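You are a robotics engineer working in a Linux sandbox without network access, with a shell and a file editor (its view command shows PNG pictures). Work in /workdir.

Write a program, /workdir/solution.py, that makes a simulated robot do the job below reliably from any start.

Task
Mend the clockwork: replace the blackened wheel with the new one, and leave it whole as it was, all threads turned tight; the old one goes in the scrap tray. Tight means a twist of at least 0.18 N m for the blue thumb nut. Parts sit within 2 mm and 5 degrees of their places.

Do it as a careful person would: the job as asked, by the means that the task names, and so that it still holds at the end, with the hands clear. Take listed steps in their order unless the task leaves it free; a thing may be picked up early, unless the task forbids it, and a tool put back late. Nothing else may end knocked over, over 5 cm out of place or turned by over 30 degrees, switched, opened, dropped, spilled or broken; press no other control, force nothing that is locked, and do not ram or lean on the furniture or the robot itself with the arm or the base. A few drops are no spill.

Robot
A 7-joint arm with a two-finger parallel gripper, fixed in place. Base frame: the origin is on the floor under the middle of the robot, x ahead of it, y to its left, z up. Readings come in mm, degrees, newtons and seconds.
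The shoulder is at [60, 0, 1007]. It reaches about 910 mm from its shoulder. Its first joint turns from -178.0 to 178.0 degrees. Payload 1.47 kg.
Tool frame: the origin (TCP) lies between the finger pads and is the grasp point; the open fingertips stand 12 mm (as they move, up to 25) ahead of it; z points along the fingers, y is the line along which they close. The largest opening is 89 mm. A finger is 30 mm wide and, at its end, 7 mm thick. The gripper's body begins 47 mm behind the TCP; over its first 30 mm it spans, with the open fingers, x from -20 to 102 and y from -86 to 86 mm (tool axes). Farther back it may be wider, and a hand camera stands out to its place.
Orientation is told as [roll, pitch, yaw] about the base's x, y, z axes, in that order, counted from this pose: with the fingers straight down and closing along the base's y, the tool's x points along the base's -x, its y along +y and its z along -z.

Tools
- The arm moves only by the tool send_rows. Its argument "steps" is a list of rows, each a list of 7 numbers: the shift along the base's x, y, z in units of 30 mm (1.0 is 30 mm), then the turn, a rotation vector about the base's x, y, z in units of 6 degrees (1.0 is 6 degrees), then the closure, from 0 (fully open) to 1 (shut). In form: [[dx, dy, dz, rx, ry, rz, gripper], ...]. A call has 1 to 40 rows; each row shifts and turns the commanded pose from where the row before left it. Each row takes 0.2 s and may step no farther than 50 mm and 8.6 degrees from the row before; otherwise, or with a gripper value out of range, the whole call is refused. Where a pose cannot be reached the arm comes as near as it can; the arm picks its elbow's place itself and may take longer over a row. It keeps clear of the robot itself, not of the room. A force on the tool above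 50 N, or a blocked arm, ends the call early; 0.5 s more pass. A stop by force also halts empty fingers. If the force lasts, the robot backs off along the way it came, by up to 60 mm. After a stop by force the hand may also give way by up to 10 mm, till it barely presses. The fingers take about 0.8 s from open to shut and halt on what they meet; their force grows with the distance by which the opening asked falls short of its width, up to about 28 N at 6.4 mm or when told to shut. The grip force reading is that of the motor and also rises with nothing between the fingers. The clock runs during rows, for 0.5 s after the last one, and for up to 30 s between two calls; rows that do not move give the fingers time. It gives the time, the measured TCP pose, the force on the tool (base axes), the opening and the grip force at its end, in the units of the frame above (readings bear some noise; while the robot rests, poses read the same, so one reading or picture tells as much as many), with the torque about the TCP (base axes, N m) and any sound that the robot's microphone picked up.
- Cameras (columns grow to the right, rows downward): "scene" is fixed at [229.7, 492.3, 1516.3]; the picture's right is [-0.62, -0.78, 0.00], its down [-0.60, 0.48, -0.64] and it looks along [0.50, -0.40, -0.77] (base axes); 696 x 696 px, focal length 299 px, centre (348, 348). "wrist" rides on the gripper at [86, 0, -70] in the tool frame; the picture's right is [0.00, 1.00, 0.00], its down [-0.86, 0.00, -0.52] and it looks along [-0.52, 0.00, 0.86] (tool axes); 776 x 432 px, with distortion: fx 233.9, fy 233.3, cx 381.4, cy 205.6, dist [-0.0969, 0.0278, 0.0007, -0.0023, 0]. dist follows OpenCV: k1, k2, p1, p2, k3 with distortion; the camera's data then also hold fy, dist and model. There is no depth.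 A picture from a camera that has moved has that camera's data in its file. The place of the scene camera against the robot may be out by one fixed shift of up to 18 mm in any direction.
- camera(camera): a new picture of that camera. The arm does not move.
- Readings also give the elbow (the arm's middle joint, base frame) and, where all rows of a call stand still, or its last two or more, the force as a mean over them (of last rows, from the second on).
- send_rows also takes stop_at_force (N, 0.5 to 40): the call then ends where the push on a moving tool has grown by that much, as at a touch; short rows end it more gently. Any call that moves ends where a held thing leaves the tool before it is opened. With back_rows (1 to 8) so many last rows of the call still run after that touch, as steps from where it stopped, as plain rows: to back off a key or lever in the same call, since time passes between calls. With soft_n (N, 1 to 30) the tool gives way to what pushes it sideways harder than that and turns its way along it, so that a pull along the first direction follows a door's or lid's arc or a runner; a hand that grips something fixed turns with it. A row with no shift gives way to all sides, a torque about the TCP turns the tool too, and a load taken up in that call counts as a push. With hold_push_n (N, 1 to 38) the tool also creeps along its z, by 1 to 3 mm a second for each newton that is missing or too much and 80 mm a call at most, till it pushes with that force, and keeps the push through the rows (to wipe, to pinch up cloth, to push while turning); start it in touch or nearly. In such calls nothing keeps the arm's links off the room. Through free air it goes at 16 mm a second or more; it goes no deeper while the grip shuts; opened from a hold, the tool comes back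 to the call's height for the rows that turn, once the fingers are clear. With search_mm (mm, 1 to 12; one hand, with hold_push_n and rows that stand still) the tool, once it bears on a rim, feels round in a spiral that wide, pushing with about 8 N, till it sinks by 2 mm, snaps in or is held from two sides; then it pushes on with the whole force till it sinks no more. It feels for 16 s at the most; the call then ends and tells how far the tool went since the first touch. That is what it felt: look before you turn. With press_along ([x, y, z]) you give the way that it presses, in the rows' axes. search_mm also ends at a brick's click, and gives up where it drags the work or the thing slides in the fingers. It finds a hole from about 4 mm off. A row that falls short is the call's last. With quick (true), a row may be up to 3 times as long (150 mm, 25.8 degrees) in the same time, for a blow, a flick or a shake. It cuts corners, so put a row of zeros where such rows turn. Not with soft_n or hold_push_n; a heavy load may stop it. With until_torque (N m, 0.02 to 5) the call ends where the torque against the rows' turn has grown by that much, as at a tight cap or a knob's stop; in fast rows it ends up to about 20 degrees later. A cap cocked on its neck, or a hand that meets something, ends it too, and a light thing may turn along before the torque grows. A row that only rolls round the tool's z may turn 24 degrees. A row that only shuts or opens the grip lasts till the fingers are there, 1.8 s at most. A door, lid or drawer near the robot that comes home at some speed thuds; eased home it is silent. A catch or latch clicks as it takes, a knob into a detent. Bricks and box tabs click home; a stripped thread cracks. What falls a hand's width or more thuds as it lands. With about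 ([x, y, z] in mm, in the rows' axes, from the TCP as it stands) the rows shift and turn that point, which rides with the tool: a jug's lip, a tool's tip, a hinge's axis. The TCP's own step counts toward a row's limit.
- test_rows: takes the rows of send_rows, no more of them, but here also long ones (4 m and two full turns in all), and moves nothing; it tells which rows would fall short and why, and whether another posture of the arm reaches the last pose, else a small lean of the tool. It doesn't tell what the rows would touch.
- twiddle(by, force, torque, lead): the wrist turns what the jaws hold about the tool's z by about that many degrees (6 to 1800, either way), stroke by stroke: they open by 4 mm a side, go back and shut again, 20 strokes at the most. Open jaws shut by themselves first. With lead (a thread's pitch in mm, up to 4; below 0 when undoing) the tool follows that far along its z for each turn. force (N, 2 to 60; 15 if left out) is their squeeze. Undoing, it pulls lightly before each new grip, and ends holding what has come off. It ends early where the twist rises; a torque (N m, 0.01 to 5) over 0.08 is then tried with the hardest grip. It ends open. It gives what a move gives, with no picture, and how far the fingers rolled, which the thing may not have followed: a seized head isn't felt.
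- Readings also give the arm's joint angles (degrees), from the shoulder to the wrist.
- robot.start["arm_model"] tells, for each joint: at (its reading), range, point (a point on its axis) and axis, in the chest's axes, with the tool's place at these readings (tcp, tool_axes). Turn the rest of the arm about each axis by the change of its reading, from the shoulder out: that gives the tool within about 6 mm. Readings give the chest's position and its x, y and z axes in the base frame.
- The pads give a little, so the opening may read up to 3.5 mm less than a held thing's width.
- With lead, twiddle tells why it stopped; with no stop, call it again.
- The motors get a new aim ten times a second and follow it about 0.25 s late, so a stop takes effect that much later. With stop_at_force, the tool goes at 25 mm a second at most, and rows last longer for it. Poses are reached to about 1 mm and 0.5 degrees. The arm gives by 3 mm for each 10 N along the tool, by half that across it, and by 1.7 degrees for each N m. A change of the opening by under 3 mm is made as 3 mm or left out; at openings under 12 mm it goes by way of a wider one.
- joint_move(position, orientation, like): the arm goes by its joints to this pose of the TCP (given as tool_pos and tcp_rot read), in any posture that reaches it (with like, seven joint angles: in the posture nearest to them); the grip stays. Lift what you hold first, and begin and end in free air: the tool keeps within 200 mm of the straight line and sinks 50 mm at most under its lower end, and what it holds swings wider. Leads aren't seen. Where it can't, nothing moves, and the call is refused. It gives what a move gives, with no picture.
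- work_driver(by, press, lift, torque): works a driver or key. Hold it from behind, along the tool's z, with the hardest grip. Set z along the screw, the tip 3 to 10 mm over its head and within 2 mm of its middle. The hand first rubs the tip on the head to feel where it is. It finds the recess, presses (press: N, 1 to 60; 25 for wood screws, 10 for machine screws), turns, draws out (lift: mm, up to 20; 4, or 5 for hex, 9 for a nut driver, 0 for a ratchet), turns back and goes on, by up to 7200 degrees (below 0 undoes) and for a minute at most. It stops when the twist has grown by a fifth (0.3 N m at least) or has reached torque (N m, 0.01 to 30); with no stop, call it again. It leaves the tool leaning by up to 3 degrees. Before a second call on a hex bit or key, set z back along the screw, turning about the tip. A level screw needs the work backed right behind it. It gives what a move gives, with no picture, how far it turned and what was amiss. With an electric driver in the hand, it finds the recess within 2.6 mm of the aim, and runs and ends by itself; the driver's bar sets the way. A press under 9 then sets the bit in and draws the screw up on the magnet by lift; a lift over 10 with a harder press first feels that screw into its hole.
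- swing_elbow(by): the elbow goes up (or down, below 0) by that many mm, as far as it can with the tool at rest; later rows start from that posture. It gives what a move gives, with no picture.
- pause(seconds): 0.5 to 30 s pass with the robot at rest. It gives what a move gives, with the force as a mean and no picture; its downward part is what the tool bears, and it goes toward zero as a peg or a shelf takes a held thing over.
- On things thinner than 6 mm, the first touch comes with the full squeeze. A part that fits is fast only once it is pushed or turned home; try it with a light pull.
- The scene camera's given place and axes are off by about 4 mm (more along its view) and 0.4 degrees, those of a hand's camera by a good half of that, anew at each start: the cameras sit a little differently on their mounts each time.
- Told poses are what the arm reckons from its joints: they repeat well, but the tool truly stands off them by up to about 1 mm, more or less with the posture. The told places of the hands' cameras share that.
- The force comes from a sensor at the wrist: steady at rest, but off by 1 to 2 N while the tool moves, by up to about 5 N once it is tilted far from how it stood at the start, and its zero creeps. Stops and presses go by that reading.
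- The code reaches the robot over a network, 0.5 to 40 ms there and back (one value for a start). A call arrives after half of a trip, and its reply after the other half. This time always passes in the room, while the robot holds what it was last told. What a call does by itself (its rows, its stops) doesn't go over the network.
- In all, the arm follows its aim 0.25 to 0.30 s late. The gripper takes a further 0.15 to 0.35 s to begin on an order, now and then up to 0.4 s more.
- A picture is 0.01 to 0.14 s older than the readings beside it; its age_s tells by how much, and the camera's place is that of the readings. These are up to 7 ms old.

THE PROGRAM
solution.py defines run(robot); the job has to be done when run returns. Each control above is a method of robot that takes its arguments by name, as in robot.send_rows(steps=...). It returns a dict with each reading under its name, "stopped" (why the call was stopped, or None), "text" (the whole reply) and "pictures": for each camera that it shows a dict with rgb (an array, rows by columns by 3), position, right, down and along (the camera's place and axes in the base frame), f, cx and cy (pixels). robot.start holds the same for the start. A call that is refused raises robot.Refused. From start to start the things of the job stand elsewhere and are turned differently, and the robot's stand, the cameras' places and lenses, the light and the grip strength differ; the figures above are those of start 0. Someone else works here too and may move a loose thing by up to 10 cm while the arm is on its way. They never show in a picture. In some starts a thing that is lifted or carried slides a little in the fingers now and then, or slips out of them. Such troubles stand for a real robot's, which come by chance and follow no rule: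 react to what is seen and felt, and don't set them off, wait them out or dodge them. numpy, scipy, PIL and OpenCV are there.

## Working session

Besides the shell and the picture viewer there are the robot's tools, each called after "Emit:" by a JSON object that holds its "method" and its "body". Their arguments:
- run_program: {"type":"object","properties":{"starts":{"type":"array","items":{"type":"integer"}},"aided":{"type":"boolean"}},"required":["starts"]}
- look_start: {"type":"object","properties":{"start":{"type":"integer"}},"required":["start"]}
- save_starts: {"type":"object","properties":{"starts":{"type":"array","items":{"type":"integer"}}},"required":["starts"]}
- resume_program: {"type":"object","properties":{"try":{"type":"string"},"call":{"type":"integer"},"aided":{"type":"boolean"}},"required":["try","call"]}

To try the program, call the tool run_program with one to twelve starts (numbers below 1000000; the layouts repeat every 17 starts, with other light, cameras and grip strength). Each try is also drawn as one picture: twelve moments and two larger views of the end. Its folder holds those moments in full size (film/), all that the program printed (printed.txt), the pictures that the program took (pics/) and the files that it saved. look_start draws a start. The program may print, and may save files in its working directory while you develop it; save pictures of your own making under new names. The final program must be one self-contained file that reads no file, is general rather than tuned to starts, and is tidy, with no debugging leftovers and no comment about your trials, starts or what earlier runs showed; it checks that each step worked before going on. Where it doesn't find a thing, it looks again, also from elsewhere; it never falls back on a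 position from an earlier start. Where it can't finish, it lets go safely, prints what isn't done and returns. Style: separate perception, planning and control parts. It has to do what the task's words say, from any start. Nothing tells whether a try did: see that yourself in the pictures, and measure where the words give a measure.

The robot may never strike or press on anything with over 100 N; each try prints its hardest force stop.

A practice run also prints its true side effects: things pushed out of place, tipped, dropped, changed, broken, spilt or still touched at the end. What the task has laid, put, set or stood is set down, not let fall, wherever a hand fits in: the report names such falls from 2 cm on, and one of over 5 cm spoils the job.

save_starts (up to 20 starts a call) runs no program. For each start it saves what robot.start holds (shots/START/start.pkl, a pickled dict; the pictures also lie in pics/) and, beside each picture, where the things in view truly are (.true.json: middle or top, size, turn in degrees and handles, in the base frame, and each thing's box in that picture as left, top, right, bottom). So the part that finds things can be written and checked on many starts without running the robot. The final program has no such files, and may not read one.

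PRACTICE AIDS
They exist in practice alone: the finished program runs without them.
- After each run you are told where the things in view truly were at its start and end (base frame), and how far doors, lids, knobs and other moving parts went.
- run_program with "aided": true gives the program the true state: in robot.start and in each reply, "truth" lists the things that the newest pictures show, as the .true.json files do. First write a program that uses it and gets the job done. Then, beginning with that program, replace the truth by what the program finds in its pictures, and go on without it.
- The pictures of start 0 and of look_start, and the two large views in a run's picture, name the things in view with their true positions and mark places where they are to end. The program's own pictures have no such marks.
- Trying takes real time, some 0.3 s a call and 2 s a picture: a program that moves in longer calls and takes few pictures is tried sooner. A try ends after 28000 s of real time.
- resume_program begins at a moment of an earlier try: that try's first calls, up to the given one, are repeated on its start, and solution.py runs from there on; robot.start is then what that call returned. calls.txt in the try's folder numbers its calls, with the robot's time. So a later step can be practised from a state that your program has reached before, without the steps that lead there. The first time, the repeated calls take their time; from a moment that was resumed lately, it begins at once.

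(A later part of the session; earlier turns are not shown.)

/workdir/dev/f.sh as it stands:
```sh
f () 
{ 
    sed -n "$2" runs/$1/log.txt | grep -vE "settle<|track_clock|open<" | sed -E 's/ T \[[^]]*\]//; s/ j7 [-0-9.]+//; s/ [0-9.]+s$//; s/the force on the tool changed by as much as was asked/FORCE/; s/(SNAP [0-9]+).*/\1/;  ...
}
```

```bash
cd /workdir; . dev/f.sh; for s in 142 147 151 141 145 152 148; do echo "== $s"; for n in $(grep -n "slipped" runs/018_start$s/log.txt | cut -d: -f1); do f 018_start$s "$((n-4)),$((n))p" 190 | grep -v "test_rows\|SNAP" | sed -E 's/ F \[[^]]*\]//'; done; done
```

```text
== 142
#381 feel<grip [668.7, 308.0, 806.0] [0.0, -0.1, -29.6] op 28.4 0.1  
#382 shut<grip [668.5, 308.1, 806.0] [-0.1, 0.5, -29.6] op 16.0 28.2  
#383 feel<rise [669.0, 308.1, 894.3] [0.1, 0.4, -29.6] op 0.0 22.5 row 19: the held thing left the tool 
PRINT Setback: the bridge slipped out of the fingers.
== 147
#353 shut<grip [612.3, 196.6, 827.4] [0.0, -0.3, -44.8] op 11.0 27.7  
#354 feel<rise [612.1, 196.7, 917.1] [0.0, -0.3, -44.8] op 11.0 27.9  
#356 move<travel [631.5, 131.3, 916.8] [0.1, -0.3, -38.7] op 0.0 22.5 row 6: the held thing left the tool 
PRINT Setback: the silver wheel slipped out of the fingers.
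== 151
#104 shut<regrip [620.3, 72.7, 877.3] [0.1, 0.0, -151.7] op 25.0 27.8  
#105 roll<unscrew [619.9, 72.8, 877.7] [0.2, -0.1, -7.3] op 25.0 28.1  
#106 feel<unscrew [619.3, 73.0, 887.1] [0.3, 0.1, -7.4] op 25.3 0.0  
#107 feel<fetch [619.7, 74.4, 888.3] [-0.4, 0.0, -7.3] op 0.0 22.2 row 1: FORCE 
PRINT Setback: the first thumb nut slipped out of the fingers.
#376 feel<grip [623.1, 200.9, 822.1] [-0.4, -0.3, -44.5] op 23.0 0.0  
#378 shut<grip [623.0, 200.9, 822.3] [0.1, 0.2, -45.0] op 11.2 28.2  
#379 feel<rise [623.1, 200.5, 868.5] [0.2, 0.2, -45.0] op 0.0 21.7 row 10: the held thing left the tool 
PRINT Setback: the copper wheel slipped out of the fingers.
== 141
#255 shut<grip [724.2, 70.7, 853.3] [0.0, 0.1, -63.2] op 11.3 28.2  
#256 feel<fetch [723.9, 70.3, 896.5] [-0.1, 0.1, -63.2] op 11.3 27.7  
#258 feel<rise [724.3, 69.8, 917.7] [0.0, 0.1, -63.2] op 0.0 23.1 row 5: the held thing left the tool 
PRINT Setback: the silver wheel slipped out of the fingers.
#305 shut<grip [709.3, 99.3, 848.4] [0.2, 0.0, -63.3] op 11.3 27.6  
#306 feel<fetch [709.2, 99.4, 882.5] [0.2, 0.0, -63.3] op 0.0 23.3 row 9: the held thing left the tool 
PRINT Setback: the copper wheel slipped out of the fingers.
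== 145
    confirm ['copper wheel'] (0.60, [621.2  99.8 780. ] y-44.9 t0.0)  ERR [-0.8  0.8  0. ] tilt 0
#351 feel<grip [621.1, 100.0, 821.7] [-0.1, 0.3, -60.0] op 23.6 0.0  
#352 shut<grip [621.0, 100.4, 821.9] [-0.2, 0.1, -59.8] op 12.0 28.1  
#353 feel<rise [620.9, 99.7, 858.4] [0.2, -0.2, -59.7] op 0.0 22.5 row 8: the held thing left the tool 
PRINT Setback: the copper wheel slipped out of the fingers.
== 152
#220 feel<rise [737.8, 126.0, 898.9] [0.0, 0.0, -4.5] op 24.8 28.0  
#222 move<travel [580.7, 331.4, 898.6] [-0.1, 0.1, -30.1] op 0.0 21.7 row 22: the held thing left the tool 
PRINT Setback: the second thumb nut slipped out of the fingers.
#395 feel<grip [651.7, 347.8, 822.1] [0.1, 0.0, -44.6] op 23.5 0.1  
#397 shut<grip [652.2, 347.0, 822.4] [-0.2, 0.2, -44.6] op 11.1 28.2  
#398 feel<rise [652.1, 347.0, 845.2] [0.1, 0.0, -44.6] op 0.0 23.0 row 5: the held thing left the tool 
PRINT Setback: the copper wheel slipped out of the fingers.
== 148
#430 shut<grip [620.7, 363.9, 806.8] [-0.2, 0.1, -29.9] op 16.1 27.6  
#431 feel<rise [620.3, 364.3, 896.3] [0.2, -0.1, -29.9] op 16.1 27.7  
#433 move<travel [683.5, 143.2, 896.4] [0.1, -0.1, -36.4] op 0.0 19.9 row 20: the held thing left the tool 
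PRINT Setback: the bridge slipped out of the fingers.
```

```bash
cd /workdir; ls; wc -l dev/src/*.py; cat dev/f.sh dev/s.sh dev/l.sh
```

```text
__pycache__
dev
pics
runs
shots
solution.py
start0
   58 dev/src/a_head.py
  114 dev/src/b_solids.py
  182 dev/src/c_things.py
  184 dev/src/d_vision.py
  258 dev/src/e_search.py
  323 dev/src/f_plan.py
  176 dev/src/g_control.py
  441 dev/src/h_job.py
 1736 total
f () 
{ 
    sed -n "$2" runs/$1/log.txt | grep -vE "settle<|track_clock|open<" | sed -E 's/ T \[[^]]*\]//; s/ j7 [-0-9.]+//; s/ [0-9.]+s$//; s/the force on the tool changed by as much as was asked/FORCE/; s/(SNAP [0-9]+).*/\1/; s/<[a-z_]+ t / t /; s/ t [0-9.]+ / /; s/^(.*search \[[^]]*\] \(\([^)]*\), \([^)]*\)).*/\1/' | cut -c1-${3:-170}
}
#!/bin/bash
# s.sh run from-pattern nlines : only perception + key moves
dev/l.sh $1 "$2" 2000 400 | grep -vE "move<|rise|open<|feel<approach|wait" | sed -E 's/^(.*search \[[^]]*\] \(\([^)]*\), \([^)]*\)).*/\1/; s/ F \[[^]]*\]//; s/#[0-9]+ v[0-9]+#/#/g; s/ t [0-9.]+ / /' | cut -c1-${4:-170} | head -${3:-40}
#!/bin/bash
# l.sh run from-pattern nlines : compact log
awk -v p="$2" '$0~p{f=1} f' /workdir/runs/$1/log.txt | grep -vE "settle<|test_rows|track_clock \[\] \(0\.[6-9]|regrip|roll<" | sed -E 's/ T \[[^]]*\]//; s/ j7 [-0-9.]+//; s/ [0-9.]+s$//; s/the force on the tool changed by as much as was asked/FORCE/; s/(SNAP [0-9]+).*/\1/; s/<[a-z_]+ t / t /' | awk '/SNAP/{printf "%s v%s", $1,$3; next} {print}' | cut -c1-${4:-175} | head -${3:-40}
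```

```bash
cd /workdir; cat dev/src/h_job.py
```

```text
# ======================================================================================
# The job
# ======================================================================================

FAINT, LIKELY, SURE = 0.2, 0.27, 0.38
TIGHT, FIRM, SNUG = 0.18, 0.28, 0.08


class Lookout:
    """Takes the camera to where it can answer a question, and keeps the scene up to date."""

    def __init__(self, scene, planner, pilot):
        self.scene, self.planner, self.pilot, self.arm = scene, planner, pilot, pilot.arm

    def views_from(self, tools):
        if not self.arm.load:
            self.pilot.open(FULLY_OPEN)
        views = []
        for tool in tools:
            self.pilot.travel(tool)
            views.append(self.arm.look())
        return views

    def survey(self):
        """Finds the clockwork, calibrates the camera on it, maps the bench and finds the rest."""
        scene, arm, views = self.scene, self.arm, []
        for bearings in SWEEPS:
            tools = survey_views(bearings)
            arm.jump(tools[0])
            for tool in tools:
                arm.move(tool)
                views.append(arm.look())
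            area = surveyed_area(bearings)
            score, pose = best_of(search(clockwork(True), views[-3:], *area, count=3))
            if score > SURE:
                break
        else:
            raise Unfinished("the clockwork cannot be found")
        scene.put_clock(pose)
        self.planner.take_map(BenchMap(views, scene))
        close = self.views_from(calibration_views(scene.clock))
        score, pose = calibrate(pose, close)
        if score < SURE:
            arm.mount[:] = 0
            raise Setback("the clockwork is not where it was seen from afar")
        scene.put_clock(pose)
        for thing in (scene.tray, scene.new):
            score, pose = self.candidates(thing, views[-3:], *area, (0,))[0]
            thing.pose = pose if score > LIKELY else None
        self.find(scene.new)
        if scene.tray.pose is None:
            self.find(scene.tray)
        self.planner.take_map(BenchMap(views, scene))

    def candidates(self, thing, views, centre, radius, levels):
        """Where a thing may lie, the likeliest first, leaving out the places of others of its kind."""
        if not isinstance(thing, Part):
            return search(thing, views, centre, radius) or [(0.0, None)]
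        kin = [other.middle() for other in self.scene.things(thing, self.scene.tray) if other.period == thing.period]
        found = [(score, pose) for score, pose in search(thing, views, centre, radius, levels)
                 if all(np.linalg.norm((thing.middle(pose) - at)[:2]) > 0.75 * thing.radius for at in kin)]
        return found or [(0.0, None)]

    def find(self, thing):
        """Looks for a thing where it was last seen, and then over the whole bench."""
        if thing.pose is not None and self.look_near(thing, thing.middle(), LIKELY):
            return
        for bearings in SWEEPS:
            views = self.views_from(survey_views(bearings))
            tried = []
            for score, pose in self.candidates(thing, views, *surveyed_area(bearings), (0,)):
                if score > 0.1 and len(tried) < 3 and all(np.linalg.norm(thing.middle(pose) - at) > 80 for at in tried):
                    tried.append(thing.middle(pose))
                    if self.look_near(thing, tried[-1], SURE):
                        return
        raise Unfinished(f"the {thing.name} cannot be found")

    def look_near(self, thing, centre, least_score):
        """Looks round a place, and again from other sides while in doubt; tells whether the thing is there."""
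        scene = self.scene
        for wanted in (70, 130, 30):
            views, levels, on_pin = self.views_from(self.planner.look_round(centre, wanted)), (0, 9), (0, None)
            if isinstance(thing, Part) and np.linalg.norm((centre - scene.clock.middle())[:2]) < 200:
                levels += (PLATE_TOP, PLATE_TOP + 12)
                if self.follow_clock(views) and scene.seat_is_free_for(thing):
                    on_pin = on_its_pin(scene, thing, views)
            score, pose = self.candidates(thing, views, centre, 130, levels)[0]
            mounted = on_pin[0] > max(FAINT, score - 0.1)
            if mounted:
                score, pose = on_pin
            elif score < LIKELY:
                return False
            offset, centre = np.linalg.norm((thing.middle(pose) - centre)[:2]), thing.middle(pose)
            if offset < 35 and (mounted or score > SURE):
                break
        if not mounted and score < (SURE if offset > 5 else least_score):
            return False
        if thing is scene.bridge and pose[:, 0] @ thing.pose[:, 0] < 0:
            pose = nudged(pose, [0, 0, 0, 0, 0, 180])
        if thing is scene.clock:
            scene.put_clock(pose)
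        else:
            thing.pose, thing.mounted, thing.doubtful = pose if mounted else levelled(pose), mounted, False
            thing.overturned = len(thing.rests) > 1 and tilt_of(pose) > 70
        return True

    def follow_clock(self, views):
        """Updates the clockwork's pose from close views; tells whether they show it."""
        score, pose = track_clock(self.scene, views)
        if score > 0.45:
            self.scene.put_clock(pose)
        return score > 0.45

    def check_clock(self):
        """Gives a view that shows the clockwork where it is thought to be."""
        view = self.arm.look()
        if not self.follow_clock([view]):
            self.find(self.scene.clock)
            raise Setback("the clockwork has moved")
        return view

    def check(self, thing):
        """Looks from where the hand is, to see that a thing is where it is thought to be."""
        if thing.mounted:
            view = self.check_clock()
            score, pose = on_its_pin(self.scene, thing, [view])
        else:
            view = self.arm.look()
            score, pose = confirm(self.scene, thing, view)
        thing.doubtful = score < (FAINT if thing.mounted or tilt_of(thing.pose) > 4 else LIKELY)
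        if not thing.doubtful:
            thing.pose = pose
        return not thing.doubtful

    def make_sure_of(self, thing):
        if not self.check(thing):
            self.find(thing)

    def visit(self, thing):
        self.pilot.travel(self.planner.look_round(thing.middle())[1])
        self.make_sure_of(thing)

    def check_load(self, view):
        """Sees how the held part sits between the fingers."""
        score, pose = in_hand(self.arm.load, view)
        if score > 0.2:
            self.arm.hold(self.arm.load, pose)


class Job:
    """The steps of the repair. Each one starts from whatever state it finds, so it can be tried again."""

    def __init__(self, robot):
        self.scene, self.arm = Scene(), Arm(robot)
        self.planner = Planner(self.scene)
        self.pilot = Pilot(self.arm, self.planner)
        self.lookout = Lookout(self.scene, self.planner, self.pilot)
        self.home = None

    def steps(self):
        """What is to be done, as (words, action, the part that it handles)."""
        scene = self.scene
        yield "find the things", self.lookout.survey, None
        yield "make room for the work", self.make_room, None
        for part in (*scene.nuts, scene.bridge, scene.silver, scene.copper):
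            yield f"take off the {part.name}", self.park, part
        yield "put the blackened wheel in the scrap tray", self.scrap, scene.old
        for part in (scene.new, scene.copper, scene.silver, scene.bridge, *scene.nuts):
            yield f"fit the {part.name}", self.install, part
        yield "leave the clockwork in its place", self.put_back, None
        yield "see that the blackened wheel lies in the scrap tray", self.scrap, scene.old

    def persist(self, action, part, tries=8):
        for _ in range(tries):
            try:
                if part and part.doubtful:
                    self.arm.wait(1)
                    self.lookout.find(part)
                return action(part) if part else action()
            except Setback as setback:
                print(f"Setback: {setback}.")
                if part and self.arm.load is not part:
                    part.doubtful = True
        raise Unfinished("too many setbacks")

    def make_room(self):
        """Slides the clockwork to where both nuts can be turned, and keeps spots for the large parts."""
        goal = self.planner.working_place()
        if goal is not self.scene.clock.pose:
            self.home = self.scene.clock.pose if self.home is None else self.home
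            self.slide_clock(goal)
        for part in (self.scene.bridge, self.scene.copper, self.scene.silver):
            self.planner.reserve(part, upright_hold(part))

    def put_back(self):
        if self.home is not None:
            self.slide_clock(self.home)

    def slide_clock(self, goal):
        """Slides the whole clockwork over the bench by its bridge."""
        arm, scene = self.arm, self.scene
        self.grip_on_pin(scene.bridge)
        arm.load, grip = None, inverse(scene.clock.pose) @ arm.pose
        tool = goal @ grip
        tool[2, 3] = arm.pose[2, 3]
        if not arm.feel(tool, 30, 4):
            arm.settle(tool, 1.0)
        arm.open(scene.bridge.opening + 16)
        scene.put_clock(arm.pose @ inverse(grip))
        self.pilot.rise()
        self.lookout.check_clock()
        if np.linalg.norm(scene.clock.pose[:2, 3] - goal[:2, 3]) > 4:
            raise Setback("the clockwork did not slide all the way")

    def grip_on_pin(self, part):
        yaw = self.planner.yaw_at_seat(part)
        self.pilot.open(part.opening)
        tool = grasp(part, part.pose, yaw)
        self.pilot.approach(poised(part, tool))
        self.lookout.check_clock()
        self.pilot.grip(part, self.planner.regrasp(part, tool))

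    def fetch(self, part):
        """Gets a part into the hand, off the clockwork or from where it lies."""
        if self.arm.load is part:
            return
        if not part.mounted:
            self.pick_up(part)
            return
        self.grip_on_pin(part)
        if part in self.scene.nuts:
            self.unscrew(part)
        clear = part.entry - part.seat[2] - self.scene.rise_of(part) + 6
        if self.arm.feel(shifted(self.arm.pose, clear * UP), 12, 4):
            self.arm.open(part.opening)
            raise Setback(f"the {part.name} does not come off")
        part.mounted = False

    def fetch_squarely(self, part):
        """Gets a part into the hand the right way up, standing it up on the bench as often as that takes."""
        for _ in range(6):
            self.fetch(part)
            if is_square(part, self.arm.held):
                return
            self.park(part)
        raise Setback(f"the {part.name} will not stand up")

    def pick_up(self, part):
        self.pilot.open(part.opening)
        tool = self.pilot.first_in_reach(self.planner.grasps(part))
        self.pilot.approach(poised(part, tool))
        if not self.lookout.check(part):
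            raise Setback(f"the {part.name} is not where it was")
        self.pilot.grip(part, self.planner.regrasp(part, tool))

    def set_down(self, part, spot):
        """Stands the held part up on a spot, by touch, and lets go."""
        arm, options = self.arm, self.planner.set_downs(part, self.arm.held, spot, self.planner.heights(part))
        yaw, _ = attitude(self.pilot.first_in_reach([tool for _, tool in options]))

        def over_spot(rise):
            return placing(part, arm.held, spot[:3, 3] + rise * UP, yaw)

        self.pilot.approach(over_spot(30))
        self.lookout.check_load(arm.look())
        touched = arm.feel(over_spot(10), 3, 4) or arm.feel(over_spot(-10), 2.5)
        if not (touched and self.is_down_to(spot[2, 3] + (14 if part.overturned else 5))):
            self.planner.block(spot, 25)
            raise Setback(f"the spot for the {part.name} is not clear")
        self.planner.tried.clear()
        arm.open(part.opening + 4)
        arm.feel(poised(part, arm.pose), 8, 5)
        if part.overturned:
            self.lookout.find(part)
        else:
            part.pose = flat_pose(*part.pose[:2, 3], spot[2, 3], heading(part.pose[:, 0]))
            self.lookout.make_sure_of(part)

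    def is_down_to(self, height):
        """Whether the held part has come down to a height, if only by sliding in the fingers."""
        arm = self.arm
        if lowest_point(arm.load, arm.held, arm.pose) > height:
            self.lookout.check_load(arm.look())
        return lowest_point(arm.load, arm.held, arm.pose) <= height

    def park(self, part):
        self.fetch(part)
        self.set_down(part, self.planner.reserve(part, self.arm.held))
        del self.planner.spots[part]

    def scrap(self, wheel):
        """Sets a wheel down in the scrap tray, unless it is seen to lie there."""
        tray = self.scene.tray
        if self.arm.load is not wheel and self.scene.is_in_tray(wheel):
            self.lookout.visit(tray)
            self.lookout.make_sure_of(wheel)
            if self.scene.is_in_tray(wheel):
                return
        self.fetch_squarely(wheel)
        self.lookout.visit(tray)
        self.set_down(wheel, shifted(tray.pose, TRAY_FLOOR * UP))
        self.lookout.make_sure_of(tray)
        if not self.scene.is_in_tray(wheel):
            raise Setback(f"the {wheel.name} is not in the scrap tray")

    def install(self, part):
        """Puts a part in its place, turns it tight if it is a nut, and sees that it sits right down."""
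        arm, scene = self.arm, self.scene
        rest = THREAD_LENGTH if part in scene.nuts else 0.0
        if not scene.is_seated(part, rest):
            self.fetch_squarely(part)
            self.insert(part, rest)
        elif part in scene.nuts:
            self.grip_on_pin(part)
        else:
            return
        fast = part not in scene.nuts or self.screw_down(part)
        arm.open(part.opening)
        arm.feel(poised(part, arm.pose), 8, 5)
        self.lookout.make_sure_of(part)
        if not (fast and scene.is_seated(part)):
            if part.mounted:
                self.park(part)
            raise Setback(f"the {part.name} did not go right home")

    def insert(self, part, rest):
        """Lowers the held part over its pin or stud until it is `rest` above its seat."""
        arm, scene, entry = self.arm, self.scene, part.entry - part.seat[2]
        yaw = self.planner.yaw_at_seat(part)

        def over_seat(rise):
            seat = scene.seat_of(part)
            along = wrapped(heading(seat[:, 0]) - yaw, 180) if part is scene.bridge else 0.0
            return placing(part, arm.held, seat[:3, 3] + rise * UP, yaw + along)

        self.pilot.approach(over_seat(entry + 12))
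        self.lookout.check_load(self.lookout.check_clock())
        if not is_square(part, arm.held):
            raise Setback(f"the {part.name} has turned in the fingers")
        arm.feel(over_seat(entry + 4), 4, 3)
        arm.settle(over_seat(entry + 4), 0.35)
        arm.feel(over_seat(rest - 3), 3)
        home = scene.seat_of(part)[2, 3] + rest + min(3, (entry - rest) / 2)
        for _ in range(2):
            if self.is_down_to(home):
                break
            arm.feel_for_hole()
            if part.pose[2, 3] > home:
                arm.feel(shifted(arm.pose, (home - 6 - part.pose[2, 3]) * UP), 5)
        if not self.is_down_to(home):
            self.park(part)
            raise Setback(f"the {part.name} does not go on")
        part.mounted = True

    def regrip(self, nut, rise, yaw):
        """Lets go of a nut on its stud, winds the wrist to a yaw and takes the nut again."""
        arm = self.arm
        nut.pose = shifted(self.scene.seat_of(nut), rise * UP)
        arm.open(nut.opening)
        arm.roll(yaw - attitude(arm.pose)[0])
        arm.settle(grasp(nut, nut.pose, yaw), 0.9)
        idle_twist = arm.twist
        arm.shut(nut)
        return idle_twist

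    def unscrew(self, nut):
        """Undoes a nut stroke by stroke; near the end of its thread, light pulls tell when it is free."""
        arm, lead = self.arm, PITCH * STROKE / 360
        start, _ = stroke_yaws(nut.pose[:3, 3])
        for rise in np.arange(self.scene.rise_of(nut), 2 * THREAD_LENGTH + 2, lead):
            if rise > THREAD_LENGTH - 1:
                arm.hold(nut, nut.pose)
                low = arm.pose[2, 3]
                arm.feel(shifted(arm.pose, 9 * UP), 5, 3)
                if arm.pose[2, 3] > low + 7:
                    return
            self.regrip(nut, min(rise, THREAD_LENGTH + 2), start)
            arm.roll(STROKE, lead)
        arm.open(nut.opening)
        raise Setback(f"the {nut.name} does not come off its thread")

    def screw_down(self, nut):
        """Runs a nut down in strokes, pressing lightly at first so that the thread takes; tells if it got tight."""
        arm, lead = self.arm, PITCH * STROKE / 360
        _, start = stroke_yaws(nut.pose[:3, 3])
        height = min(self.scene.rise_of(nut), THREAD_LENGTH)
        for stroke in range(24):
            rise = max(height - stroke * lead, 0)
            self.regrip(nut, rise, start)
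            if rise > THREAD_LENGTH - 1:
                arm.send([arm.row(-UP)])
            if arm.roll(-STROKE, -lead, until_torque=SNUG) and self.tighten(nut, rise, start):
                return True
        return False

    def tighten(self, nut, rise, yaw):
        """Turns a nut in small steps until the twist is well over what counts as tight."""
        idle_twist, twists = self.regrip(nut, rise, yaw - 30), []
        while len(twists) < 30 and sum(twist >= FIRM for twist in twists) < 2:
            self.arm.roll(-3, step=1.5)
            twists.append(self.arm.twist - idle_twist)
            if len(twists) >= 8 and max(twists[-8:]) < SNUG:
                return False
        print(f"The {nut.name} took a twist of {max(twists):.2f} N m.")
        return sorted(twists)[-2] > TIGHT + 0.04

    def put_away(self):
        if self.arm.load and not self.arm.load.mounted:
            self.park(self.arm.load)

    def let_go(self):
        """Opens the fingers, after lowering what they hold until it rests on something."""
        arm = self.arm
        if arm.load:
            arm.feel(shifted(arm.pose, (BENCH - 10 - arm.load.pose[2, 3]) * UP), 3, 3)
        arm.open(min(arm.opening + 12, FULLY_OPEN))

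    def stand_clear(self):
        if self.planner.bench:
            self.pilot.travel(survey_views([bearing(self.arm.pose[:3, 3])])[0])

    def withdraw(self):
        """Sets down whatever is still held, and takes the hand up and away."""
        for action in (self.put_away, self.let_go, self.stand_clear):
            try:
                self.persist(action, None, tries=3)
            except Exception as trouble:
                print(f"While withdrawing: {trouble}.")


def run(robot):
    job = Job(robot)
    steps = list(job.steps())
    try:
        while steps:
            job.persist(*steps[0][1:])
            steps.pop(0)
        print("The clockwork is mended, and the blackened wheel lies in the scrap tray.")
    except Exception as reason:
        print(f"Stopped: {reason}. Not done: {'; '.join(words for words, _, _ in steps)}.")
    job.withdraw()
```

```bash
cd /workdir; cat dev/src/a_head.py dev/src/b_solids.py dev/src/c_things.py
```

```text
"""Mend the clockwork: swap the blackened wheel for the new one and do the thumb nuts up again.

The file has five parts: the shapes of the things, perception, planning, control and the job.
Lengths are in mm and angles in degrees; a pose is a 4 x 4 matrix in the base frame.
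"""
from functools import cached_property, lru_cache
from itertools import product

import cv2
import numpy as np
from scipy.spatial.transform import Rotation

UP = np.array([0.0, 0.0, 1.0])
FINGERS_DOWN = np.diag([-1.0, 1.0, -1.0])


def pose_of(position=(0, 0, 0), rotation=np.eye(3)):
    pose = np.eye(4)
    pose[:3, :3], pose[:3, 3] = rotation, position
    return pose


def turn(vector):
    return cv2.Rodrigues(np.radians(np.asarray(vector, float)))[0]


def flat_pose(x, y, z, yaw=0.0):
    return pose_of((x, y, z), turn(yaw * UP))


def apply(pose, points):
    return np.asarray(points) @ pose[:3, :3].T + pose[:3, 3]


def inverse(pose):
    return pose_of(-pose[:3, 3] @ pose[:3, :3], pose[:3, :3].T)


def shifted(pose, shift):
    return pose_of(pose[:3, 3] + shift, pose[:3, :3])


def heading(vector):
    return np.degrees(np.arctan2(vector[1], vector[0]))


def direction(angle):
    return turn(angle * UP)[:, 0]


def tilt_of(pose):
    return np.degrees(np.arccos(np.clip(pose[2, 2], -1, 1)))


def wrapped(angle, period=360.0):
    return (angle + period / 2) % period - period / 2


# ======================================================================================
# Shapes
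# ======================================================================================

SPACING = 2.5
SKIN = 0.3
ALL, OUTLINE, SHARP = "all edges", "all but the holes", "all but toothed rims"


@lru_cache(maxsize=None)
def circle(x, y, z, radius):
    """Points, tangents and outward normals along a level circle."""
    count = max(10, int(2 * np.pi * radius / SPACING))
    angle = np.arange(count) * 2 * np.pi / count
    out = np.stack([np.cos(angle), np.sin(angle), np.zeros(count)], 1)
    return out * radius + [x, y, z], np.cross(UP, out), out


def segment(start, end):
    """Points and tangents along a straight edge."""
    span = np.subtract(end, start)
    count = max(2, int(np.linalg.norm(span) / SPACING))
    points = start + span * ((np.arange(count) + 0.5) / count)[:, None]
    return points, np.tile(span / np.linalg.norm(span), (count, 1))


def crossing(start, step, low, high):
    """Between which fractions of its length a line lies between two bounds."""
    step = np.where(np.abs(step) < 1e-9, 1e-9, step)
    first, second = (low - start) / step, (high - start) / step
    return np.minimum(first, second), np.maximum(first, second)


class Cylinder:
    """An upright cylinder; `holes` are (x, y, radius). A thin one shows only its outline."""

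    def __init__(self, x, y, radius, low, high, holes=(), drawn=True, toothed=False):
        self.centre, self.radius, self.low, self.high = np.array([x, y, 0.0]), radius, low, high
        self.holes, self.drawn, self.toothed = holes, drawn, toothed

    def corners(self):
        return np.concatenate([circle(*self.centre[:2], z, self.radius)[0] for z in (self.low, self.high)])

    def edges(self, eye, detail):
        found, thick = [], self.high - self.low > 6
        for z, face_seen in ((self.high, eye[2] > self.high), (self.low, eye[2] < self.low)):
            points, tangents, out = circle(*self.centre[:2], z, self.radius)
            wall_seen = np.sum((eye - points) * out, 1) > 0
            keep = (wall_seen | face_seen) if thick else (wall_seen != face_seen)
            keep &= not (self.toothed and detail == SHARP)
            found.append((points[keep], tangents[keep]))
            if face_seen and detail != OUTLINE:
                found += [circle(self.centre[0] + x, self.centre[1] + y, z, r)[:2] for x, y, r in self.holes]
        towards = (eye - self.centre) * [1, 1, 0]
        distance = np.linalg.norm(towards)
        if thick and distance > 3 * self.radius:
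            for side in (-1, 1):
                angle = heading(towards) + side * np.degrees(np.arccos(self.radius / distance))
                foot = self.centre + self.radius * direction(angle)
                found.append(segment(foot + self.low * UP, foot + self.high * UP))
        return found

    def hides(self, points, eye):
        ray = eye - points
        enter, leave = crossing(points[:, 2], ray[:, 2], self.low + SKIN, self.high - SKIN)
        enter, leave = np.maximum(enter, 0), np.minimum(leave, 1)
        offset, flat = (points - self.centre)[:, :2], ray[:, :2]
        nearest = np.clip(-np.sum(offset * flat, 1) / (np.sum(flat * flat, 1) + 1e-9), enter, leave)
        gap = np.linalg.norm(offset + nearest[:, None] * flat, axis=1)
        return (enter < leave) & (gap < self.radius - SKIN)


class Box:
    """A box between two corners; `holes` are (x, y, radius). Its level edges are drawn."""

    def __init__(self, low, high, holes=(), drawn=True):
        self.low, self.high = np.array(low, float), np.array(high, float)
        self.holes, self.drawn = holes, drawn

    def corners(self):
        return np.array(list(product(*zip(self.low, self.high))))

    def edges(self, eye, detail):
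        (x0, y0, z0), (x1, y1, z1) = self.low, self.high
        corners = np.array([[x0, y0, 0], [x1, y0, 0], [x1, y1, 0], [x0, y1, 0], [x0, y0, 0]])
        found, thick = [], z1 - z0 > 6
        for z, face_seen in ((z1, eye[2] > z1), (z0, eye[2] < z0)):
            for start, end in zip(corners[:-1], corners[1:]):
                wall_seen = (eye - start) @ np.cross(end - start, UP) > 0
                if (wall_seen or face_seen) if thick else (wall_seen != face_seen):
                    found.append(segment(start + z * UP, end + z * UP))
            if face_seen and detail != OUTLINE:
                found += [circle(x, y, z, r)[:2] for x, y, r in self.holes]
        return found

    def hides(self, points, eye):
        enter, leave = crossing(points, eye - points, self.low + SKIN, self.high - SKIN)
        return np.maximum(enter.max(1), 0) < np.minimum(leave.min(1), 1)


def hidden(solids, points, eye):
    """Which points the solids hide from the eye, all in one frame."""
    return np.any([solid.hides(points, eye) for solid in solids], axis=0)


def outline(solids, pose, eye, detail=ALL):
    """Points and tangents, in the base frame, of the edges that a thing shows to the eye."""
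    eye = apply(inverse(pose), eye)
    found = [edge for solid in solids if solid.drawn for edge in solid.edges(eye, detail)]
    points, tangents = (np.concatenate(part) for part in zip(*found))
    keep = ~hidden(solids, points, eye)
    return apply(pose, points[keep]), tangents[keep] @ pose[:3, :3].T


BENCH = 780.0
STUDS = (-72.0, 72.0)
PINS = (-32.0, 0.0, 32.0)
PLATE_TOP, PILLAR_TOP, PIN_TOP, BRIDGE_TOP, STUD_TOP, CLOCK_TOP = 26.0, 57.0, 63.0, 65.0, 75.0, 78.0
PITCH, THREAD_LENGTH = 1.0, 6.5
TRAY_FLOOR = 4.0
FULLY_OPEN = 88.7
PAD_HALF_WIDTH = 15.0
BRASS, COPPER, STEEL = ((0.5, 1), (0, 0.42)), ((0.3, 0.72), (0, 0.45)), ((0.64, 1.2), (0.4, 1.3))
BLACKENED, BLUE, RED = ((0.78, 1.2), (0.35, 1)), ((0.6, 3), (0.65, 5)), ((0, 0.6), (0.1, 0.6))


def fingertips(opening):
    """How far the fingertips stand ahead of the TCP."""
    return float(np.interp(opening, [16, 26, 40, 60, FULLY_OPEN], [25.1, 24.9, 24.1, 21.0, 12.1]))


def hand_shape(opening):
    """The fingers and the gripper's body, in the tool frame."""
    tip, solids = fingertips(opening), [Box((-23, -48, -170), (23, 48, -44))]
    for front, back, thickness in ((0, 18, 7), (18, 38, 12), (38, 52, 22), (52, 80, 46)):
        for side in (-1, 1):
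            near, far = sorted((side * (opening / 2 - 0.5), side * (opening / 2 + thickness)))
            solids.append(Box((-PAD_HALF_WIDTH, near, tip - back), (PAD_HALF_WIDTH, far, tip - front)))
    return solids


@lru_cache(maxsize=None)
def hand_points(opening):
    """Points that fill the hand, with its knuckles, its camera and the wrist, in the tool frame."""
    knuckles = 60 + 0.3 * opening
    boxes = hand_shape(opening) + [Box((-15, -knuckles, -90), (15, knuckles, -47)),
                                   Box((20, -25, -100), (102, 25, -47)), Box((-55, -55, -300), (55, 55, -150))]
    clouds = []
    for box in boxes:
        counts = np.clip((box.high - box.low) // 9 + 2, 2, 8).astype(int)
        clouds.append(list(product(*map(np.linspace, box.low, box.high, counts))))
    return np.concatenate(clouds)


class Thing:
    """Something on the bench: its shape, its looks, and where it was last seen.

    `period` is the turn about its axis after which it looks the same (0 if it is round).
    `rests` are the tilts at which it can lie on a level surface.
    `paints` are (points, tint); a tint bounds the green and the blue as shares of the red.
    """

    def __init__(self, name, solids, radius, height, period, rests=(0,), paints=()):
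        self.name, self.solids, self.radius, self.height = name, solids, radius, height
        self.period, self.rests, self.paints = period, rests, paints
        self.pose, self.mounted, self.doubtful = None, False, False

    def middle(self, pose=None):
        return apply(self.pose if pose is None else pose, [0, 0, self.height / 2])

    def corners(self, pose):
        return apply(pose, np.concatenate([solid.corners() for solid in self.solids]))

    def underside(self, pose):
        return self.corners(pose)[:, 2].min()


class Part(Thing):
    """A piece of the clockwork that the robot handles; its first solid is its main body.

    `seat` is its place in the clockwork, and `entry` the height at which it meets its pin or stud.
    The fingers take it by its neck, which begins at the height `neck`, or by its rim if it lies overturned.
    """

    def __init__(self, *shape, seat, entry, neck, neck_width, **looks):
        super().__init__(*shape, **looks)
        self.seat, self.entry, self.neck, self.neck_width = np.array(seat), entry, neck, neck_width
        self.mounted, self.overturned = True, False

    @property
    def width(self):
        return 2 * self.solids[0].radius if self.overturned else self.neck_width

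    @property
    def opening(self):
        return self.width + 12


def rings(radius, *heights):
    return np.concatenate([circle(0, 0, z, radius)[0] for z in heights])


def wheel(name, pin, radius, face, hole_radius, pinion, tint):
    """A toothed disc with five holes, a hub of the same metal above it and a steel pinion below."""
    hub, top, back = 5.75, 30.2, face - 3
    holes = [(*(0.615 * radius * direction(angle)[:2]), hole_radius) for angle in range(0, 360, 72)]
    solids = [Cylinder(0, 0, radius, back, face, holes, toothed=True),
              Cylinder(0, 0, hub, face, top, [(0, 0, 1.8)]),
              Cylinder(0, 0, pinion, 0, back, [(0, 0, 2.1)], toothed=True)]
    rests = (0, heading((radius - pinion, back)), heading((hub - radius, top - face)), 180)
    paints = [(rings(0.87 * radius, back, face), tint), (rings(4, top), tint), (rings(4, 0), STEEL)]
    return Part(name, solids, radius + 1, 30.0, 72, rests=rests, paints=paints,
                seat=(pin, 0, PLATE_TOP), entry=PIN_TOP, neck=max(17.0, face + 2), neck_width=2 * hub)


def thumb_nut(name, stud):
    solids = [Cylinder(0, 0, 12.45, 2.7, 12.7, [(0, 0, 3.2)]), Cylinder(0, 0, 7, 0, 2.7, [(0, 0, 4.0)])]
    return Part(name, solids, 13, 13.0, 0, rests=(0, 90, 180),
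                paints=[(rings(9, 2.7, 12.7), BLUE)],
                seat=(stud, 0, BRIDGE_TOP), entry=STUD_TOP, neck=2.0, neck_width=25.0)


def bridge():
    holes = [(x, 0, 2.8) for x in PINS] + [(x, 0, 4.2) for x in STUDS]
    return Part("bridge", [Box((-83.7, -7.9, 0.3), (83.7, 7.9, 7.8), holes)], 84, 8.0, 180,
                seat=(0, 0, PILLAR_TOP), entry=STUD_TOP, neck=1.2, neck_width=16.0)


def clockwork(whole):
    """The plate with what is fixed to it, and if whole with its bridge and nuts.

    The origin is on the bench under the middle pin; x runs from the worn wheel to the silver one.
    """
    solids = [Box((-85.6, -33.8, 23), (85.6, 93.5, PLATE_TOP)), Box((-80, -28, 0), (80, 88, 23), drawn=False),
              Cylinder(-32, 47.2, 40, 27.1, 29.3), Cylinder(-32, 47.2, 17.9, 29.3, 48.2),
              Cylinder(-32, 47.2, 11.5, 48.2, 51.1), Cylinder(45, 50, 17.1, 33.6, 35.6)]
    solids += [Cylinder(x, 0, 5.7, PLATE_TOP, PILLAR_TOP) for x in STUDS]
    if whole:
        solids += [Box((-83.7, -7.9, 57.3), (83.7, 7.9, 64.8), [(x, 0, 2.8) for x in PINS]),
                   Box((-58, -24, PLATE_TOP), (53, 24, 42), drawn=False)]
        solids += [Cylinder(x, 0, 12.45, 67.7, 77.7, [(0, 0, 3.2)]) for x in STUDS]
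    else:
        solids += [Cylinder(x, 0, 3, PILLAR_TOP, STUD_TOP, drawn=False) for x in STUDS]
    return Thing("clockwork", solids, 127, CLOCK_TOP, 360)


def scrap_tray():
    return Thing("scrap tray", [Box((-49, -44, 1), (49, 44, 22))], 67, 22.0, 180, paints=[(rings(34, 22), RED)])


class Scene:
    """What the robot knows of the bench."""

    def __init__(self):
        self.clock, self.tray, self.bridge = clockwork(False), scrap_tray(), bridge()
        self.old = wheel("blackened wheel", PINS[0], 25.6, 8.2, 5.0, 7.2, BLACKENED)
        self.new = wheel("new wheel", PINS[0], 25.6, 8.2, 5.0, 7.2, BRASS)
        self.copper = wheel("copper wheel", PINS[1], 23.3, 14.2, 4.65, 6.2, COPPER)
        self.silver = wheel("silver wheel", PINS[2], 20.5, 20.3, 3.85, 7.7, STEEL)
        self.nuts = [thumb_nut("first thumb nut", STUDS[0]), thumb_nut("second thumb nut", STUDS[1])]
        self.parts = [self.old, self.new, self.copper, self.silver, self.bridge, *self.nuts]
        self.new.mounted = False

    def seat_of(self, part):
        return self.clock.pose @ pose_of(part.seat)

    def rise_of(self, part):
        return part.pose[2, 3] - self.seat_of(part)[2, 3]

    def is_seated(self, part, rest=0.0):
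        return part.mounted and not part.doubtful and self.rise_of(part) < rest + 2.5

    def seat_is_free_for(self, part):
        return not any(other.mounted and np.array_equal(other.seat, part.seat)
                       for other in self.parts if other is not part)

    def is_in_tray(self, part):
        middle = apply(inverse(self.tray.pose), part.middle())
        return bool(np.all(np.abs(middle) < self.tray.solids[0].high + [-12, -12, 6]))

    def put_clock(self, pose):
        """Records the clockwork's pose; the parts on it go along."""
        before, self.clock.pose = self.clock.pose, pose
        for part in self.parts:
            if part.mounted:
                part.pose = self.seat_of(part) if part.pose is None else pose @ inverse(before) @ part.pose

    def things(self, *but):
        return [thing for thing in (self.clock, self.tray, *self.parts) if thing.pose is not None and thing not in but]

    def screens(self, thing):
        """The shapes and poses of what stands near enough to hide some of a thing."""
        return [(other.solids, other.pose) for other in self.things(thing, self.tray)
                if np.linalg.norm(other.middle() - thing.middle()) < other.radius + thing.radius + 40]
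```

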